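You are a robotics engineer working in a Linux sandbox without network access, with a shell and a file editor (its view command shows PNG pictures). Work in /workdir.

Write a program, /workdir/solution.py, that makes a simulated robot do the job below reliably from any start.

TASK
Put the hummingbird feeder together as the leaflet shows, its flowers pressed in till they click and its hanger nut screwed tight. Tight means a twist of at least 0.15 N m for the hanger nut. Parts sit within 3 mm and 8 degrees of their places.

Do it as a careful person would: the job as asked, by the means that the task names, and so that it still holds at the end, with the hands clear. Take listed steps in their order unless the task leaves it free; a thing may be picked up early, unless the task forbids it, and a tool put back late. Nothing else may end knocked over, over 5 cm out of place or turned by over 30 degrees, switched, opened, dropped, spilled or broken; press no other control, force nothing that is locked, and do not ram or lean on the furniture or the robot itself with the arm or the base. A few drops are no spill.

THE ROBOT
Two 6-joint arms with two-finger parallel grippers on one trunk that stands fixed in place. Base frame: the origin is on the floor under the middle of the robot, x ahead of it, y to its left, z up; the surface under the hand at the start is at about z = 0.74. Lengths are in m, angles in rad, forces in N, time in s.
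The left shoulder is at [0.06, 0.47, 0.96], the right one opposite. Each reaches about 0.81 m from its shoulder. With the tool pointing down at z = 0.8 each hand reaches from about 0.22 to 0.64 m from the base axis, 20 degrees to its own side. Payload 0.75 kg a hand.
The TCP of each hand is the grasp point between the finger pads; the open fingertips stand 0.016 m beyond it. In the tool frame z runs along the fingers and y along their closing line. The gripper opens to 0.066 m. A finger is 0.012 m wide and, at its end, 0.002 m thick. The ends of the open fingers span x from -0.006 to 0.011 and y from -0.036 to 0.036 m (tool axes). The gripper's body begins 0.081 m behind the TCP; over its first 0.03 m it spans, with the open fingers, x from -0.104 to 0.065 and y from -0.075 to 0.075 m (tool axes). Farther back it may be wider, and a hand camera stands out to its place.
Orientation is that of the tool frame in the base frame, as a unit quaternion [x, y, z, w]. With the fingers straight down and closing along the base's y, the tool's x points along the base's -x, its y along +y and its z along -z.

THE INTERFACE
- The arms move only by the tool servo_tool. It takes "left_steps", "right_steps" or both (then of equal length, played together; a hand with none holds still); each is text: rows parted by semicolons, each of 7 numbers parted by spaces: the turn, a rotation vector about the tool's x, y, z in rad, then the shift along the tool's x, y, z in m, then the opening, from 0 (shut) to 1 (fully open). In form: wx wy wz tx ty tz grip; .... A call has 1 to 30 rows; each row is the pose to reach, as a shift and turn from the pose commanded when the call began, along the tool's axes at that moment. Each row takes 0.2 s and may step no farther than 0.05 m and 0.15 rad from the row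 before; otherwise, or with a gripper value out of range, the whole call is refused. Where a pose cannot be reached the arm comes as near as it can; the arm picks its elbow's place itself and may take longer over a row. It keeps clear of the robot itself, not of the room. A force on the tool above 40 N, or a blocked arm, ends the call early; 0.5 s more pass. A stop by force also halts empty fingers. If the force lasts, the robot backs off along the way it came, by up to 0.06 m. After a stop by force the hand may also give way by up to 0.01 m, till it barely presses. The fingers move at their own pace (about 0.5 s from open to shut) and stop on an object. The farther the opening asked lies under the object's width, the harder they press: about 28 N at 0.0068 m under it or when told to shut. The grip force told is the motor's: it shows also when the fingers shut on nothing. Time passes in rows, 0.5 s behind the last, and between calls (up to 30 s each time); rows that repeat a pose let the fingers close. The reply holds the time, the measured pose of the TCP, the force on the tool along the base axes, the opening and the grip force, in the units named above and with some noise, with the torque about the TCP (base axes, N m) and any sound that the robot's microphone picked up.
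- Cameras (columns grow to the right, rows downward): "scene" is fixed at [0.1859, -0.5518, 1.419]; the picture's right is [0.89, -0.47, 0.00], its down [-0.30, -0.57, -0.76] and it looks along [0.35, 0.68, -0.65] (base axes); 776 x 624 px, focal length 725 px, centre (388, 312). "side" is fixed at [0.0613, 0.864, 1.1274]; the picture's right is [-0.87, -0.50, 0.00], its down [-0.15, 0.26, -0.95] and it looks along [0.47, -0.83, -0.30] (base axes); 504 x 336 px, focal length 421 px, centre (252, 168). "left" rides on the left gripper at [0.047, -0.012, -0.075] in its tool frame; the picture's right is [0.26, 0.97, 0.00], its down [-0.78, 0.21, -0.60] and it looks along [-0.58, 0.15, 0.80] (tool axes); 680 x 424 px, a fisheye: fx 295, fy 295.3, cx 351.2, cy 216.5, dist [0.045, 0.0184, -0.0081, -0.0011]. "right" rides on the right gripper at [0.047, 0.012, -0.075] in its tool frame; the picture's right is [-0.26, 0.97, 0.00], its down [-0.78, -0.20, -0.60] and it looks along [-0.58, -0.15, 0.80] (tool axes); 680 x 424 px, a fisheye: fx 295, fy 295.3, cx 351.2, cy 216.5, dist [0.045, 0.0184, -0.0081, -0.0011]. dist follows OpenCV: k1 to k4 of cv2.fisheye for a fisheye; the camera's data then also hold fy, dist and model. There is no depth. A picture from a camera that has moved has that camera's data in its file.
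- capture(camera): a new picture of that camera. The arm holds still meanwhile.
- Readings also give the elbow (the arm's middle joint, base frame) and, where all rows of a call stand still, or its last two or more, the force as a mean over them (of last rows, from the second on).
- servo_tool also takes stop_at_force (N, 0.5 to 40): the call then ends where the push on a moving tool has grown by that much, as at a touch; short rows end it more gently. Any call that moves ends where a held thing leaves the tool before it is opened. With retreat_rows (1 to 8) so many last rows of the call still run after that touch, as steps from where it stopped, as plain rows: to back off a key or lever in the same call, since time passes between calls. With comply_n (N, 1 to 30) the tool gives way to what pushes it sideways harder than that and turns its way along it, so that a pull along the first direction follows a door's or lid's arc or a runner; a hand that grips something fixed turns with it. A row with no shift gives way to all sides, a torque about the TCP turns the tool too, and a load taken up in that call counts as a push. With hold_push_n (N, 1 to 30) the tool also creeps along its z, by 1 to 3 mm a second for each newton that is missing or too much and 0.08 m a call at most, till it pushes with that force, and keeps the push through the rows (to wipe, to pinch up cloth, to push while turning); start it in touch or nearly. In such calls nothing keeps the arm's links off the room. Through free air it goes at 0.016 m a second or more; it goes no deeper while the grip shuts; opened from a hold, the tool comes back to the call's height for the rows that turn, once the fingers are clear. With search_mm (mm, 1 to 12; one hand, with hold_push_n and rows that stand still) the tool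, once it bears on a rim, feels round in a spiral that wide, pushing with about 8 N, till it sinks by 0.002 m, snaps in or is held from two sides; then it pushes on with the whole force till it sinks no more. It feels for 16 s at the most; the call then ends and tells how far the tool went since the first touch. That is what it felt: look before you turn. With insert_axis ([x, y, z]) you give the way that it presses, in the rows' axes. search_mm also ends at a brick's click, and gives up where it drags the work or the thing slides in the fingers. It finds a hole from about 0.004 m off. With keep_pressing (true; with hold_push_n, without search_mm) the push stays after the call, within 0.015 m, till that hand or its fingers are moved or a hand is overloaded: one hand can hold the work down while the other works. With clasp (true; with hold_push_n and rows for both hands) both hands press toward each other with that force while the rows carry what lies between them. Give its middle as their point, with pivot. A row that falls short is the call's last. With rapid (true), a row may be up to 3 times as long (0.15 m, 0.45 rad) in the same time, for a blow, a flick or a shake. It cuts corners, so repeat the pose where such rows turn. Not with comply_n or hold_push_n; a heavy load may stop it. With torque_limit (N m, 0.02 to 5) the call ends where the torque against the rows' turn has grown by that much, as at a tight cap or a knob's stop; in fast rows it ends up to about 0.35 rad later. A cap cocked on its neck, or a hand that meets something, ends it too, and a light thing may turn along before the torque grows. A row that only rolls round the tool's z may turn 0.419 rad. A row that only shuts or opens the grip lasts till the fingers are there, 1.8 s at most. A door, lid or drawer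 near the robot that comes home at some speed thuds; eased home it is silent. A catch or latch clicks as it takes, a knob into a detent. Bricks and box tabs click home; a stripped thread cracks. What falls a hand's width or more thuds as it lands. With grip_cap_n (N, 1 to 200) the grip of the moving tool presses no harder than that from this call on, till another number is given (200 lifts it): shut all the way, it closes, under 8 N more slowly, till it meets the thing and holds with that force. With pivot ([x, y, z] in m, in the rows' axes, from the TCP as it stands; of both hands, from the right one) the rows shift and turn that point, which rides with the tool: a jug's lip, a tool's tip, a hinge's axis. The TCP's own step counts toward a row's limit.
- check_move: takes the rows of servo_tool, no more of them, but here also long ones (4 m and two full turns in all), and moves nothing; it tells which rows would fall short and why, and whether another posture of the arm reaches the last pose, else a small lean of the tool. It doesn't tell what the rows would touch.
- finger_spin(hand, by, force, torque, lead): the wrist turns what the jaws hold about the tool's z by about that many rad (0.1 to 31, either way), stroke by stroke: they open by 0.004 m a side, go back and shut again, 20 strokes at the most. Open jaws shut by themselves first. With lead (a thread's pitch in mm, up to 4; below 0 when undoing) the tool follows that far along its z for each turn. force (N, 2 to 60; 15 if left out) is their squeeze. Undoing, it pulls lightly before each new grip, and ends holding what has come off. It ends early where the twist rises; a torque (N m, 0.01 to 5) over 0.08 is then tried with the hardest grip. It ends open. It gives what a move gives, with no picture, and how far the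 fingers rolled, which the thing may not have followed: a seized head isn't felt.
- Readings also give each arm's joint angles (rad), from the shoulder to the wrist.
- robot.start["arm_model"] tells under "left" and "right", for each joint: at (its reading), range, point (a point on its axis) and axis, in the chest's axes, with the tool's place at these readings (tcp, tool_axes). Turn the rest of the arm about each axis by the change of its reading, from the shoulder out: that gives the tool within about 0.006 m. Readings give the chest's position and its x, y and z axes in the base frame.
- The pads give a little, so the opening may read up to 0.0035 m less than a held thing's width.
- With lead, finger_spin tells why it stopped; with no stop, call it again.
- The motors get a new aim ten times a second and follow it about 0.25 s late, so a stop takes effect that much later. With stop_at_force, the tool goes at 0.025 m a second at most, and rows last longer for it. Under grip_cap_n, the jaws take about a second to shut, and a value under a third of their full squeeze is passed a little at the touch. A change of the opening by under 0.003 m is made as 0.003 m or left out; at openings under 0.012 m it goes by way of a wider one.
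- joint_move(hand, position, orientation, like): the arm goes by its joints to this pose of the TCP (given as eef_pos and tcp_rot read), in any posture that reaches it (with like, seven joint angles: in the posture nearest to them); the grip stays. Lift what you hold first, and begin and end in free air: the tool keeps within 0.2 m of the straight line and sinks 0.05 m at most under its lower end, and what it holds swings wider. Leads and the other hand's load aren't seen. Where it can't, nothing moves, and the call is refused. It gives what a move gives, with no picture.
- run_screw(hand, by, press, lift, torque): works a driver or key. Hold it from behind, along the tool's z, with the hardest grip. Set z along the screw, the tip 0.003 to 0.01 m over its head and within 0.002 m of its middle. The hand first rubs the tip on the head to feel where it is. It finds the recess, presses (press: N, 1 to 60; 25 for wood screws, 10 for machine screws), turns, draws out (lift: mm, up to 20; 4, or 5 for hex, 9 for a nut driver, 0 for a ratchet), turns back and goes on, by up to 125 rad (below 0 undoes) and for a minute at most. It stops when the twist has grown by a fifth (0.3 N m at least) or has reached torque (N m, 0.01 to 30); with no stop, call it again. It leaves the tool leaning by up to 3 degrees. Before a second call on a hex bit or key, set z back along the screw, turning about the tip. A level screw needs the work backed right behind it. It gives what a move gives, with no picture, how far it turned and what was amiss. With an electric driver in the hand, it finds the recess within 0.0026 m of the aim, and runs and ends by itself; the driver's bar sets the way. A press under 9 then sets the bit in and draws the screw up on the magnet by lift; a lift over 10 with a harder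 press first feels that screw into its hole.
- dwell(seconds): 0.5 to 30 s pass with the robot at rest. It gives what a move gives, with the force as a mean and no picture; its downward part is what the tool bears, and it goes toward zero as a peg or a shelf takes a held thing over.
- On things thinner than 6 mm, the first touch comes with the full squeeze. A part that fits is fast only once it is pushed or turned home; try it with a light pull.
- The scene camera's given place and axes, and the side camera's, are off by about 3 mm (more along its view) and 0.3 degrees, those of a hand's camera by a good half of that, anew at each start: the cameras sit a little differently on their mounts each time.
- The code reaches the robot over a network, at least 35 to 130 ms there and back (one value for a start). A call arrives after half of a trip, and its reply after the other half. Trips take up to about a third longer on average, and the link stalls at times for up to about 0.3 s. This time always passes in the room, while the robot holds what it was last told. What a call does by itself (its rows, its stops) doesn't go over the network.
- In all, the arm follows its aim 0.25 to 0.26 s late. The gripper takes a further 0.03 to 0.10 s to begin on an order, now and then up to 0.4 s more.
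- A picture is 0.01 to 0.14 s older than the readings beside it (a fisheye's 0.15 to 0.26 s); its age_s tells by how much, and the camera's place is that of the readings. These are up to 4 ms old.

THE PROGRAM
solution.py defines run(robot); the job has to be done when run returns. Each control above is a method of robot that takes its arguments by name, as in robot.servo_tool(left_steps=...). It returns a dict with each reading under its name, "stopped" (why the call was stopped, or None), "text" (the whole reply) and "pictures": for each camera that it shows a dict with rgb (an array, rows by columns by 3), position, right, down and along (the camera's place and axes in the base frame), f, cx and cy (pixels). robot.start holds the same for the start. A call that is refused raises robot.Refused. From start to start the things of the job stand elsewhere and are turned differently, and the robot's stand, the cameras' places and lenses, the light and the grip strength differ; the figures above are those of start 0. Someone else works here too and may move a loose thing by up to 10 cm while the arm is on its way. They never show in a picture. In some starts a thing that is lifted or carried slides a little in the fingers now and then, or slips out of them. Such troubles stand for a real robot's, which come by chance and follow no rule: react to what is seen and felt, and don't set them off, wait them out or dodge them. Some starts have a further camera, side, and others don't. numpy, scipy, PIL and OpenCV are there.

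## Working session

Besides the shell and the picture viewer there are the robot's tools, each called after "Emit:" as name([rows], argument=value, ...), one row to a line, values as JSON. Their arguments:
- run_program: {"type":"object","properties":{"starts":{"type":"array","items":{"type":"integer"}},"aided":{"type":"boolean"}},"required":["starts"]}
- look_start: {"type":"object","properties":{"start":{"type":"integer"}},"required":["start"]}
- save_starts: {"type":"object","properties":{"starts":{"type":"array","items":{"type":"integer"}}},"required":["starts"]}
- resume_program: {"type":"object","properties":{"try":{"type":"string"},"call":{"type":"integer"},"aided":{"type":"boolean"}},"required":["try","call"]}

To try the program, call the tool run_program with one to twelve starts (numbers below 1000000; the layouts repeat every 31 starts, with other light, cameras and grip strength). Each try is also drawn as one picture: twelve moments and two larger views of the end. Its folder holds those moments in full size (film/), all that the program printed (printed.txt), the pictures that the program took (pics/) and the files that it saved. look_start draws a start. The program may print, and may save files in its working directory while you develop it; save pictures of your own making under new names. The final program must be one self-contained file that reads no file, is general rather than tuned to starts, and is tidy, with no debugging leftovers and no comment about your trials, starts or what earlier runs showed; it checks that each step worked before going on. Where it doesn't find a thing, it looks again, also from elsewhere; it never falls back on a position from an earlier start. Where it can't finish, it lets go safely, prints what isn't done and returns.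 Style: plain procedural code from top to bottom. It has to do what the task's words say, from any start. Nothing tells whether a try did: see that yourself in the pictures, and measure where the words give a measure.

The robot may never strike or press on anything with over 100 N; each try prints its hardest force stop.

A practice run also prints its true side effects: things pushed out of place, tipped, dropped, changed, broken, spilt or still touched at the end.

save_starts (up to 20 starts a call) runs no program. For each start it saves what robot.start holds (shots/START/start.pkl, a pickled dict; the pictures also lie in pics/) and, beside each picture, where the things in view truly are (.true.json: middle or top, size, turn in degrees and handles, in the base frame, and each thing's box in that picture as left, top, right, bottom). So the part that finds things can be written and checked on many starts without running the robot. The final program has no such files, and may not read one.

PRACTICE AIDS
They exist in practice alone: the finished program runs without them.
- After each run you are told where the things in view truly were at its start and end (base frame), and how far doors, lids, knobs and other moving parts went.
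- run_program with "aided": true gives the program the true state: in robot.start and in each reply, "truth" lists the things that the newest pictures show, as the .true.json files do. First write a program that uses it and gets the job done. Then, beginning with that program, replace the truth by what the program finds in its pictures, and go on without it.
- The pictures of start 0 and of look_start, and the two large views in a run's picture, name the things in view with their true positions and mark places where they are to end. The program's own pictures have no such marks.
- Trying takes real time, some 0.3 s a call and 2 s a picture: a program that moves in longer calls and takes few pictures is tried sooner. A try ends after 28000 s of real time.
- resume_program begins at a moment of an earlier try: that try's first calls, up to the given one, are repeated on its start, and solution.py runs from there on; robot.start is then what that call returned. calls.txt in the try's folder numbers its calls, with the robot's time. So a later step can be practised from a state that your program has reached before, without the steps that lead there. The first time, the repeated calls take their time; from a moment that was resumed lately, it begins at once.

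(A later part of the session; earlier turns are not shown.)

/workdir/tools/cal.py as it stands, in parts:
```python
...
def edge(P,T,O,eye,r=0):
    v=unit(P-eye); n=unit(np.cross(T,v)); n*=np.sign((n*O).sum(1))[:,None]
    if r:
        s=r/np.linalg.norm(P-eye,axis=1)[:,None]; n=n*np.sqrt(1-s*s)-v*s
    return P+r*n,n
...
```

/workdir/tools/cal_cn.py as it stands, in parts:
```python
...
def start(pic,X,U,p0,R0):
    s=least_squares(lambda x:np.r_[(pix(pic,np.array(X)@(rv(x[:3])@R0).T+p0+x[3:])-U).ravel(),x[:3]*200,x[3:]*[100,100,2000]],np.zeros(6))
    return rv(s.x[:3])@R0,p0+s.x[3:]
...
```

View /workdir/view/g.png

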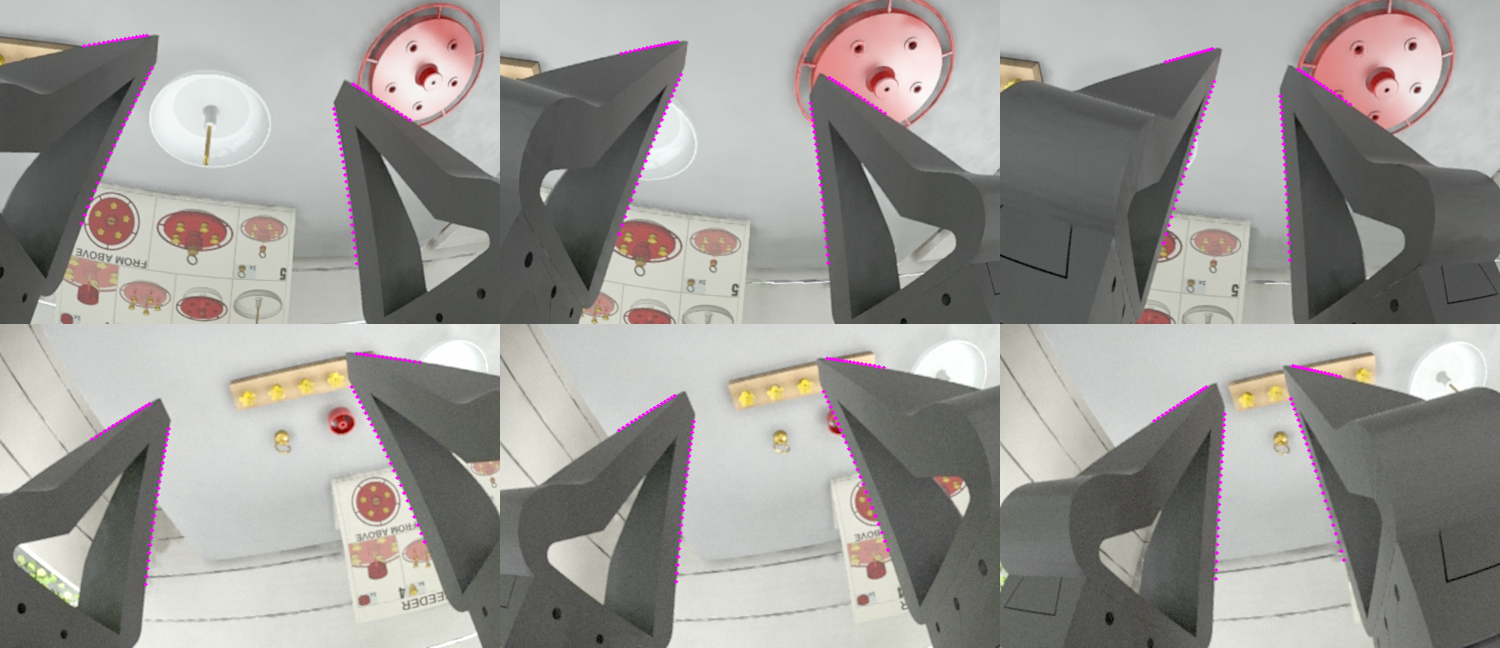

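```bash
cd /workdir
mkdir -p src; cat > src/a_vision.py <<'E'
"""Assemble the hummingbird feeder: cover, five flowers, ant moat cup, hanger nut.

The arms' readings are some degrees off, so every part is measured in pictures by
fitting its outline, and each hand is steered by what a hand camera sees.
Lengths are in m and angles in rad. A pose is (rotation matrix, position); a part's
origin lies on its axis, at its foot.
"""
import cv2
import numpy as np
from scipy.ndimage import gaussian_filter1d
from scipy.spatial.transform import Rotation

UP = np.array([0.0, 0.0, 1.0])
DEG = np.pi / 180
FIFTH = 2 * np.pi / 5
TABLE = 0.74
TABLE_X = (0.17, 0.80)
TABLE_Y = (-0.50, 0.62)

ROD_TOP = 0.098
PORT_RADIUS = 0.0548
PORT_TOP = 0.0135
SLOT_PITCH = 0.047
SLOT_FLOOR = 0.009
FLOWER_TOP = 0.024
RADIUS = {"dish": 0.079, "cover": 0.103, "holder": 0.122, "cup": 0.025, "nut": 0.016, "flower": 0.013}
YAW_PERIOD = {"cover": FIFTH, "flower": FIFTH, "nut": np.pi}


# ---------------------------------------------------------------- geometry

def unit(v):
    return v / np.linalg.norm(v, axis=-1, keepdims=True)


def turn(vector):
    return Rotation.from_rotvec(vector).as_matrix()


def turn_vector(matrix):
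    return Rotation.from_matrix(matrix).as_rotvec()


def heading(angle):
    angle = np.asarray(angle, float)
    return np.stack([np.cos(angle), np.sin(angle), 0 * angle], -1)


def bearing(v):
    return np.arctan2(v[1], v[0])


def wrap(angle, period=2 * np.pi):
    return (angle + period / 2) % period - period / 2


def level_pose(position, yaw=0.0):
    return turn(UP * yaw), np.array(position, float)


def compose(a, b):
    return a[0] @ b[0], a[0] @ b[1] + a[1]


def invert(a):
    return a[0].T, -a[0].T @ a[1]


def place(pose, points):
    return np.asarray(points) @ pose[0].T + pose[1]


def flat_distance(a, b):
    return np.linalg.norm((np.asarray(a) - b)[..., :2], axis=-1)


def lean(a, b=UP):
    return np.arccos(np.clip(a @ b, -1, 1))


# ---------------------------------------------------------------- pictures

def make_view(picture):
    """Colour channels relative to the grey of the table, with the camera's data."""
    rgb = picture["rgb"].astype(np.float32)
    top = rgb.max(2)
    grey = (top - rgb.min(2) < 0.3 * top) & (top > 70)
    rgb /= np.median(rgb[grey], axis=0) if grey.sum() > 1000 else 150.0
    r, g, b = cv2.split(rgb)
    smooth = cv2.GaussianBlur(rgb, (0, 0), 1.2)
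    dark = cv2.morphologyEx(np.uint8(smooth.max(2) < 0.4), cv2.MORPH_OPEN, np.ones((7, 7), np.uint8))
    count, labels, stats, _ = cv2.connectedComponentsWithStats(dark)
    robot_parts = np.isin(labels, [i for i in range(1, count) if stats[i, cv2.CC_STAT_AREA] > 2500])
    axes = np.stack([picture["right"], picture["down"], picture["along"]], 1)
    return {
        "axes": Rotation.from_matrix(axes).as_matrix(),
        "eye": np.array(picture["position"], float),
        "focal": np.array([picture["f"], picture.get("fy", picture["f"])]),
        "centre": np.array([picture["cx"], picture["cy"]]),
        "dist": picture.get("dist"),
        "hidden": cv2.dilate(np.float32(robot_parts), np.ones((7, 7), np.uint8)),
        "light": (r + g + b) / 3,
        "r": r,
        "red": r - g,
        "warm": r - b,
        "yellow": g - b,
        "petal": (g - b) / (g + b + 0.08),
        "rgb": rgb,
    }


def pixels(view, points):
    q = (points - view["eye"]) @ view["axes"]
    if view["dist"] is None:
        return q[..., :2] / np.maximum(q[..., 2:], 1e-3) * view["focal"] + view["centre"]
    radius = np.hypot(q[..., 0], q[..., 1]) + 1e-12
    angle = np.minimum(np.arctan2(radius, q[..., 2]), 1.5)
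    bent = angle * np.polyval([*view["dist"][::-1], 1.0], angle ** 2)
    return q[..., :2] * (bent / radius)[..., None] * view["focal"] + view["centre"]


def sample(image, uv, outside=0.0):
    flat = np.clip(uv, -10, 5000).astype(np.float32).reshape(-1, 2)
    padded = np.resize(flat, (-(-len(flat) // 1024), 1024, 2))
    values = cv2.remap(image, padded, None, cv2.INTER_LINEAR, borderValue=float(outside))
    return values.ravel()[:len(flat)].reshape(uv.shape[:-1])


def colour_mask(view, colour):
    """1 where a pixel has the colour, 0 where not."""
    if "is_" + colour not in view:
        r, g, b = cv2.split(cv2.GaussianBlur(view["rgb"], (0, 0), 0.8))
        if colour == "red":
            mask = (r - g > 0.1 * r + 0.03) & (g - b < 0.3 * (r - g))
        elif colour == "yellow":
            mask = (g - b > 0.5 * g + 0.03) & (g > 0.68 * r)
        else:
            mask = (r - b > 0.22 * r + 0.03) & (g - b > 0.6 * (r - g)) & (r > 0.95 * g)
        view["is_" + colour] = np.float32(mask)
    return view["is_" + colour]


# ---------------------------------------------------------------- outlines of the parts

def circle(radius, z, count, centre=(0.0, 0.0)):
    out = heading((np.arange(count) + 0.5) * 2 * np.pi / count)
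    return out * radius + [centre[0], centre[1], z], np.cross(UP, out), out


def segment(a, b, count):
    a, b = np.array(a, float), np.array(b, float)
    return a + (b - a) * (np.arange(count)[:, None] + 0.5) / count, np.tile(unit(b - a), (count, 1))


def crease(points, tangents, outward, eye, keep=None):
    """Points of a sharp edge with the direction across it, as seen from the eye."""
    across = unit(np.cross(tangents, points - eye))
    across *= np.where((across * outward).sum(1) < 0, -1, 1)[:, None]
    return (points, across) if keep is None else (points[keep], across[keep])


def rim(radius, z, count, eye, side=0, centre=(0.0, 0.0)):
    """A round edge: all of it (side 0), the half that faces the eye (1) or the far half (-1)."""
    points, tangents, out = circle(radius, z, count, centre)
    return crease(points, tangents, out, eye, side * (unit(eye - points) * out).sum(1) >= 0.03 * abs(side))


def tube(points, tangents, radius, eye):
    """Both flanks of a round bar."""
    sight = points - eye
    sight -= tangents * (sight * tangents).sum(1, keepdims=True)
    sine = np.minimum(radius / np.linalg.norm(sight, axis=1, keepdims=True), 0.99)
    side = unit(np.cross(tangents, sight)) * np.sqrt(1 - sine ** 2)
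    across = np.vstack([side - unit(sight) * sine, -side - unit(sight) * sine])
    return np.vstack([points, points]) + radius * across, across


def petal_radius(angle):
    return 0.01165 + 0.00155 * np.cos(5 * angle)


def flower_outline(eye, with_stem):
    angle = np.arange(50) * FIFTH / 10
    points = heading(angle) * petal_radius(angle)[:, None] + UP * FLOWER_TOP
    tangents = unit(np.roll(points, -1, 0) - np.roll(points, 1, 0))
    edges = [crease(points, tangents, np.cross(tangents, UP), eye), rim(0.0084, 0.0092, 28, eye),
             tube(*segment(UP * 0.0095, UP * 0.017, 5), 0.0085, eye)]
    if with_stem:
        edges += [rim(0.003, 0.0, 14, eye), tube(*segment(UP * 0.001, UP * 0.008, 5), 0.004, eye)]
    points, across = (np.vstack(part) for part in zip(*edges))
    past = (points + across * 0.0007)[:, None] + unit(points - eye)[:, None] * np.linspace(-0.03, 0.03, 61)[:, None]
    z = past[..., 2]
    flare = np.clip((z - 0.018) / (FLOWER_TOP - 0.018), 0, 1)
    width = 0.0085 + (petal_radius(np.arctan2(past[..., 1], past[..., 0])) - 0.0085) * flare
    inside = (z > 0) & (z < FLOWER_TOP) & (np.hypot(past[..., 0], past[..., 1]) < np.where(z < 0.009, 0.0035, width))
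    clear = ~inside.any(1)
    return points[clear], across[clear]


def outline(kind, eye):
    """The edges of a part in its own frame: (points, across), channel, and 1 if the channel falls across them."""
    if kind == "cover":
        edges = [(tube(*circle(0.1003, 0.0075, 60)[:2], 0.0022, eye), "red", 1),
                 (rim(0.0839, 0.0086, 60, eye, -1), "red", 1)]
        for k in range(5):
            out = heading((k + 0.5) * FIFTH)
            edges += [(rim(0.00436, 0.0119, 12, eye, 0, heading(k * FIFTH) * PORT_RADIUS), "r", -1),
                      (tube(*segment(out * 0.087 + UP * 0.0074, out * 0.096 + UP * 0.0074, 4), 0.0019, eye), "red", 1)]
        return edges
    if kind == "dish":
        tip = crease(*circle(0.0018, ROD_TOP, 12), eye)
        far = (tip[0] * eye)[:, :2].sum(1) < -0.7 * 0.0018 * np.linalg.norm(eye[:2])
        return [(rim(0.0785, 0.0341, 90, eye), "light", 1), (rim(0.0522, -0.0005, 40, eye), "light", -1),
                (tube(*segment(UP * 0.04, UP * 0.094, 18), 0.0026, eye), "warm", 1),
                ((tip[0][far], tip[1][far]), "warm", 1)]
    if kind == "cup":
        return [(rim(0.0245, 0.026, 40, eye, -1), "red", 1), (rim(0.0219, 0.026, 40, eye), "r", -1),
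                (rim(0.0233, 0.0033, 40, eye, 1), "red", 1),
                (tube(*segment(UP * 0.006, UP * 0.014, 3), 0.0237, eye), "red", 1),
                (tube(*segment(UP * 0.015, UP * 0.024, 3), 0.0242, eye), "red", 1),
                (rim(0.00784, 0.028, 16, eye), "r", 1), (rim(0.00322, 0.028, 10, eye), "r", -1)]
    if kind == "nut":
        angle = np.linspace(-0.9, np.pi + 0.9, 26)
        out = np.stack([np.cos(angle), 0 * angle, np.sin(angle)], 1)
        points, across = tube(out * 0.014 + UP * 0.037, np.cross([0, 1.0, 0], out), 0.0017, eye)
        sight = points - eye
        behind = points + sight * ((0.014 - points[:, 2]) / np.minimum(sight[:, 2], -1e-3))[:, None]
        clear = flat_distance(behind, 0.0) > 0.0145
        shoulder = rim(0.01355, 0.0138, 40, eye, -1)
        flank = abs(np.cross(unit(eye * [1, 1, 0]), shoulder[0])[:, 2]) > 0.007
        return [((points[clear], across[clear]), "yellow", 1), (rim(0.0133, 0.0, 40, eye, 1), "yellow", 1),
                (tube(*segment(UP * 0.002, UP * 0.013, 6), 0.01355, eye), "yellow", 1),
                ((shoulder[0][flank], shoulder[1][flank]), "yellow", 1)]
    if kind == "holder":
        edges = []
        for out, half, count in ((heading(0), 0.025, 10), (heading(np.pi / 2), 0.119, 36)):
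            for o in (out, -out):
                middle, along = o * (0.144 - half), np.cross(UP, o) * half
                z = 0.0 if (eye - middle) @ o > 0 else 0.018
                edges.append((crease(*segment(middle - along + UP * z, middle + along + UP * z, count), o, eye), "warm", 1))
                if z == 0.0 and (eye - middle) @ o > 0.03:
                    top = segment(middle - along + UP * 0.018, middle + along + UP * 0.018, count)
                    edges.append((crease(*top, o, eye), "r", 1))
        return edges
    if kind == "flower":
        return [(flower_outline(eye, False), "petal", 1)]
    if kind == "free flower":
        return [(flower_outline(eye, True), "yellow", 1)]
    edges = []
    for side in (1, -1):
        a, b, c, d = (np.array([x, side * (0.033 + y), z]) for x, y, z in (
            (-0.02046, 0.0052, -0.04), (-0.0016, 0.0001, 0.0132), (0.00905, 0.00285, 0.0138), (0.0144, 0.01325, -0.012)))
        edges += [(crease(*segment(a, b, 24), [0, -side, 0], eye), "light", -1),
                  (crease(*segment(c, d, 16), [0, side, 1], eye), "light", -1)]
    return edges


# ---------------------------------------------------------------- fitting outlines to pictures

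def measure_edges(view, kind, pose, window):
    """For the outline's points in view: where they are, and how many pixels off the picture has the edge."""
    edges = outline(kind, place(invert(pose), view["eye"]))
    points = place(pose, np.vstack([e[0][0] for e in edges]))
    across = np.vstack([e[0][1] for e in edges]) @ pose[0].T
    scale = np.linalg.norm(points - view["eye"], axis=1) / view["focal"][0]
    uv = pixels(view, points)
    step = pixels(view, points + across * scale[:, None]) - uv
    steps = np.arange(-window - 2, window + 2.01, 0.5)
    lines = uv[:, None] + steps[:, None] * step[:, None]
    bundle = lines + np.array([-1, 0, 1])[:, None, None, None] * (step[:, ::-1] * [1, -1])[:, None]
    profile = np.zeros(lines.shape[:2])
    first = 0
    for (part, _), channel, sign in edges:
        if len(part):
            rows = slice(first, first + len(part))
            profile[rows] = -sign * sample(view[channel], bundle[:, rows]).mean(0)
            first += len(part)
    slope = 2 * gaussian_filter1d(profile, 1.2, axis=1, order=1, mode="nearest")
    hidden = sample(view["hidden"], lines + 2 * np.sign(lines - view["centre"]), 1.0) > 0.1
    slope[hidden] = 0
    i = np.arange(len(points))
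    k = np.argmax((slope * np.exp(-0.35 * (steps / window) ** 2))[:, 3:-3], 1) + 3
    for _ in range(2):
        k = k + (slope[i, k + 1] > slope[i, k]) - 1 * (slope[i, k - 1] > slope[i, k])
    a, b, c = slope[i, k - 1], slope[i, k], slope[i, k + 1]
    offset = steps[k] + 0.5 * np.clip(0.5 * (a - c) / np.minimum(a - 2 * b + c, -1e-9), -1, 1)
    shown = ~hidden[:, len(steps) // 2]
    found = shown & (b > 0.02) & (a > 0) & (c > 0)
    return points, across / scale[:, None], offset, found, shown


def fit(view, kind, guess, slack, windows=(10, 6, 4, 3, 2, 2), pivot=None):
    """Fit a part's outline, starting at the guess.

    slack tells how far off the guess may be: tilt, yaw, sideways, height. The tilt is about the pivot.
    Gives the pose, the change that led to it, the share of the outline that agrees and the share in view.
    """
    pivot = guess[1] if pivot is None else pivot
    prior = np.diag(1 / np.array(slack, float)[[0, 0, 1, 2, 2, 3]] ** 2)
    change, pose = np.zeros(6), guess
    for window in windows:
        points, across, offset, found, shown = measure_edges(view, kind, pose, window)
        rows = np.column_stack([np.cross(points - pivot, across)[:, :2],
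                                np.cross(points - pose[1], across) @ pose[0][:, 2], across])[found]
        step = np.zeros(6)
        for spread in max(0.5, window / 4) * np.array([4, 3, 2, 1.5, 1, 1, 1]):
            weighted = rows.T / (1 + ((offset[found] - rows @ step) / spread) ** 2) / max(0.7, window / 4) ** 2
            step = np.linalg.solve(weighted @ rows + prior, weighted @ offset[found] - prior @ change)
        change += step
        tilt = turn([change[0], change[1], 0])
        pose = tilt @ guess[0] @ turn(UP * change[2]), pivot + tilt @ (guess[1] + change[3:] - pivot)
    agree = (abs(offset[found] - rows @ step) < max(1.0, window / 3)).sum()
    return {"pose": pose, "change": change, "match": agree / max(shown.sum(), 1), "shown": shown.mean(),
            "score": agree / (shown.sum() + 0.25 * (~shown).sum() + 5)}


def fit_any_yaw(view, kind, guess, slack, windows=(16, 10, 6, 4, 3, 2, 2), pivot=None):
    period = YAW_PERIOD.get(kind)
    yaws = [0.0] if period is None else np.arange(6) * period / 6
    starts = [(guess[0] @ turn(UP * yaw), guess[1]) for yaw in yaws]
    fits = [dict(fit(view, kind, start, slack, windows, pivot), guess=start) for start in starts]
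    return max(fits, key=lambda f: f["score"])


def search_pattern(kind):
    """The part's colour, points that should show it, points around that shouldn't, and the grid step."""
    if kind == "cover":
        inner = np.vstack([circle(r, 0.012, n)[0] for r, n in ((0.03, 6), (0.075, 14))])
        return "red", inner, circle(0.118, 0.005, 16)[0], 0.008
    if kind == "cup":
        inner = np.vstack([circle(0.019, z, 8)[0] for z in (0.008, 0.026)])
        return "red", inner, circle(0.04, 0.014, 14)[0], 0.004
    if kind == "nut":
        inner = np.vstack([circle(0.009, z, 6)[0] for z in (0.004, 0.013)])
        return "brass", inner, np.vstack([circle(r, 0.006, 10)[0] for r in (0.024, 0.034)]), 0.003
    if kind == "flower":
        return "yellow", circle(0.006, 0.009, 8)[0], circle(0.024, 0.009, 10)[0], 0.003
    if kind == "dish":
        around = np.vstack([circle(r, z, 6)[0] for r, z in ((0.016, 0.05), (0.016, 0.08), (0.035, 0.02))])
        return "brass", segment(UP * 0.037, UP * 0.095, 10)[0], around, 0.002
    x = np.linspace(-0.108, 0.108, 7)
    inner = [[u, v, 0.018] for u in x for v in (-0.016, 0.016)]
    around = [[u, v, 0.009] for u in x for v in (-0.048, 0.048)] + [[u, v, 0.009] for u in (-0.14, 0.14) for v in (-0.015, 0, 0.015)]
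    return "brass", np.array(inner), np.array(around), 0.008


def candidates(view, kind, z, near=None, within=1.0, count=4):
    """Level poses at height z at which the picture has a patch of the part's colour and size."""
    colour, inner, around, step = search_pattern(kind)
    mask = colour_mask(view, colour)
    grid = np.stack(np.meshgrid(np.arange(*TABLE_X, step), np.arange(*TABLE_Y, step), [z]), -1).reshape(-1, 3)
    if near is not None:
        grid = grid[flat_distance(grid, near) < within]
    close = cv2.dilate(mask, np.ones((25, 25) if kind in ("cover", "holder") else (5, 5), np.uint8))
    grid = grid[sample(close, pixels(view, grid + UP * inner[:, 2].mean())) > 0]
    if not len(grid):
        return []
    likely = np.where(view["hidden"] > 0, np.float32(0.3), mask)
    yaws = np.arange(0, 180, 10) * DEG if kind == "holder" else [0.0]
    scores = np.array([sample(likely, pixels(view, grid[:, None] + inner @ turn(UP * yaw).T), 0.3).mean(1)
                       - sample(likely, pixels(view, grid[:, None] + around @ turn(UP * yaw).T), 0.3).mean(1)
                       for yaw in yaws])
    best, poses = scores.max(0), []
    while len(poses) < count and best.max() > 0.3:
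        i = np.argmax(best)
        poses.append(level_pose(grid[i], yaws[np.argmax(scores[:, i])]))
        best[flat_distance(grid, grid[i]) < min(RADIUS[kind], 0.04)] = -1
    return poses


def find(view, kind, z, doubt, near=None, within=1.0):
    """The best fit of a part that stands level at height z, or None. doubt: the camera's tilt and height error."""
    slack = (doubt[0], 0.3, 0.03, doubt[1])
    best = None
    for guess in candidates(view, kind, z, near, within):
        size = RADIUS[kind] * view["focal"][0] / np.linalg.norm(guess[1] - view["eye"])
        windows = np.maximum(2, np.round(min(0.3 * size, 20) * np.array([1, 0.7, 0.45, 0.3, 0.2, 0.1, 0.1])))
        result = fit_any_yaw(view, kind, guess, slack, windows, view.get("pivot"))
        sane = np.hypot(*result["change"][:2]) < 3 * doubt[0] + 0.02 and abs(result["change"][5]) < 3 * doubt[1] + 0.003
        if sane and result["shown"] > 0.3 and (best is None or result["score"] > best["score"]):
            best = result
        if best is not None and best["score"] > 0.75:
            break
    return best if best is not None and best["score"] > 0.45 else None
E
cat > tools/t_find.py <<'E'
import sys,json,pickle,time,glob; sys.path.insert(0,'/workdir/src')
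from a_vision import *
np.set_printoptions(precision=1,suppress=True,linewidth=200)
NAME={'dish':'feeder dish','cover':'feeder cover','holder':'flower holder','cup':'ant moat cup','nut':'hanger nut'}
cam=sys.argv[1]; t0=time.time()
for s in range(31):
    d=pickle.load(open(f'/workdir/shots/{s}/start.pkl','rb')); v=make_view(d['pictures'][cam])
    th={t['name']:t for f in glob.glob(f'/workdir/shots/{s}/pics/*.true.json') for t in json.load(open(f))['things']}
    doubt=(0.006,0.003)
    if cam in('left','right'): v['pivot']=np.array(d[cam+'_eef_pos']); doubt=(0.05,0.005)
    o='%2d'%s
    for k,n in NAME.items():
        f=find(v,k,TABLE,doubt)
        if f is None: o+=' | %-6s    none     '%k; continue
        e=flat_distance(f['guess'][1]+f['change'][3:],th[n]['centre'])*1e3
        o+=' | %-6s %4.0f%s s%.2f'%(k,e,'!' if e>(10 if cam=='scene' else 45) else ' ',f['score'])
        if k in('cover','nut','holder'): o+=' %3.0f'%(wrap(bearing(f['pose'][0][:,0])-(th[n]['yaw']-(18 if k=='cover' else 0))*DEG,FIFTH if k=='cover' else np.pi)/DEG)
    print(o)
print(time.time()-t0)
E
python3 tools/t_find.py scene
```

```text
 0 | dish     10  s0.86 | cover    15! s0.70  -1 | holder    9  s0.96  -1 | cup      16! s0.96 | nut      13! s0.69   1
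 1 | dish      9  s0.88 | cover    12! s0.96  -0 | holder   19! s0.80  -0 | cup      17! s0.96 | nut      19! s0.57 -13
 2 | dish      8  s0.64 | cover     4  s0.98   0 | holder    7  s0.93   1 | cup       8  s0.93 | nut       7  s0.86  -3
 3 | dish      6  s0.93 | cover     8  s0.94   0 | holder   10  s0.66   0 | cup      10! s0.93 | nut      10! s0.76  -0
 4 | dish      0  s0.89 | cover     3  s0.95   0 | holder    1  s0.66   0 | cup       2  s0.96 | nut       1  s0.85   4
 5 | dish      5  s0.95 | cover    13! s0.98   0 | holder    6  s0.93   1 | cup       6  s0.92 | nut       5  s0.55  -1
 6 | dish      3  s0.89 | cover     7  s0.97  -1 | holder    2  s0.69  -0 | cup       6  s0.96 | nut       2  s0.93   0
 7 | dish      4  s0.89 | cover     4  s0.97  -0 | holder    8  s0.62   0 | cup      10! s0.94 | nut      10! s0.73   8
 8 | dish      3  s0.90 | cover    10! s0.76  -0 | holder    2  s0.66  -0 | cup      10  s0.94 | nut       5  s0.62 -11
 9 | dish      7  s0.97 | cover     8  s0.97  -0 | holder   10! s0.94   0 | cup      16! s0.95 | nut      18! s0.91   3
10 | dish      5  s0.91 | cover     7  s0.97   0 | holder    6  s0.82   0 | cup      10! s0.94 | nut       8  s0.83   2
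11 | dish      5  s0.95 | cover     none      | holder    8  s0.72  -0 | cup       4  s0.96 | nut       7  s0.66   1
12 | dish      none      | cover    17! s0.83   0 | holder   11! s0.78  -0 | cup      16! s0.82 | nut      12! s0.53  -0
13 | dish     12! s0.87 | cover    15! s0.98   0 | holder   21! s0.78  -0 | cup      29! s0.92 | nut      32! s0.79   4
14 | dish      3  s0.92 | cover     none      | holder    4  s0.92  -0 | cup       4  s0.94 | nut       4  s0.57  11
15 | dish      none      | cover     7  s0.98   1 | holder    7  s0.77   0 | cup       7  s0.92 | nut      15! s0.52  -2
16 | dish      9  s0.90 | cover    13! s0.98   0 | holder   18! s0.63  -0 | cup      23! s0.96 | nut      26! s0.81   7
17 | dish      none      | cover     none      | holder    5  s0.92   0 | cup       4  s0.93 | nut       7  s0.50   2
18 | dish      3  s0.90 | cover     5  s0.98   0 | holder    9  s0.72  -1 | cup      10! s0.95 | nut       6  s0.67 -10
19 | dish      6  s0.88 | cover    10  s0.95  -0 | holder    9  s0.62   0 | cup      11! s0.96 | nut       8  s0.59  10
20 | dish      9  s0.91 | cover    10! s0.96   0 | holder   11! s0.88   1 | cup      18! s0.94 | nut      17! s0.82  -6
21 | dish      none      | cover     none      | holder    1  s0.69   0 | cup       2  s0.96 | nut       5  s0.53  28
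22 | dish      4  s0.94 | cover     6  s0.93   0 | holder    5  s0.69  -0 | cup       7  s0.93 | nut       5  s0.86   1
23 | dish      7  s0.76 | cover    13! s0.94   0 | holder   12! s0.64  -0 | cup      13! s0.96 | nut      13! s0.73  -8
24 | dish     12! s0.91 | cover     none      | holder   13! s0.87   1 | cup      13! s0.96 | nut      13! s0.51 -10
25 | dish      1  s0.85 | cover     none      | holder    2  s0.94  -0 | cup       3  s0.93 | nut       2  s0.61 -20
26 | dish      3  s0.66 | cover     5  s0.94  -1 | holder    6  s0.83   0 | cup       3  s0.94 | nut       9  s0.83   3
27 | dish      5  s0.90 | cover     none      | holder    6  s0.71   0 | cup       4  s0.96 | nut       5  s0.88   5
28 | dish      2  s0.97 | cover     none      | holder    3  s0.85  -0 | cup       2  s0.94 | nut       5  s0.80   0
29 | dish      4  s0.89 | cover     8  s0.92  -0 | holder    7  s0.63   0 | cup      11! s0.93 | nut      11! s0.82   4
30 | dish      8  s0.91 | cover    12! s0.96   0 | holder    8  s0.80   1 | cup      11! s0.96 | nut       8  s0.73   2
32.22767448425293
```

```bash
cd /workdir && ls && wc -l src/* tools/* exp/*
```

```text
exp
pics
runs
shots
solution.py
src
start0
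tools
view
  384 src/a_vision.py
   31 tools/an2.py
   82 tools/cal.py
   42 tools/cal_cn.py
   33 tools/cal_cover.py
   23 tools/cal_dish.py
   55 tools/cal_finger.py
   52 tools/cal_flower.py
   14 tools/grid.py
   17 tools/kin.py
   14 tools/mont.py
   15 tools/summ.py
   19 tools/t_find.py
   35 tools/vis.py
   22 exp/e1.py
   32 exp/e2.py
   43 exp/lib0.py
   25 exp/lib1.py
  938 total
```

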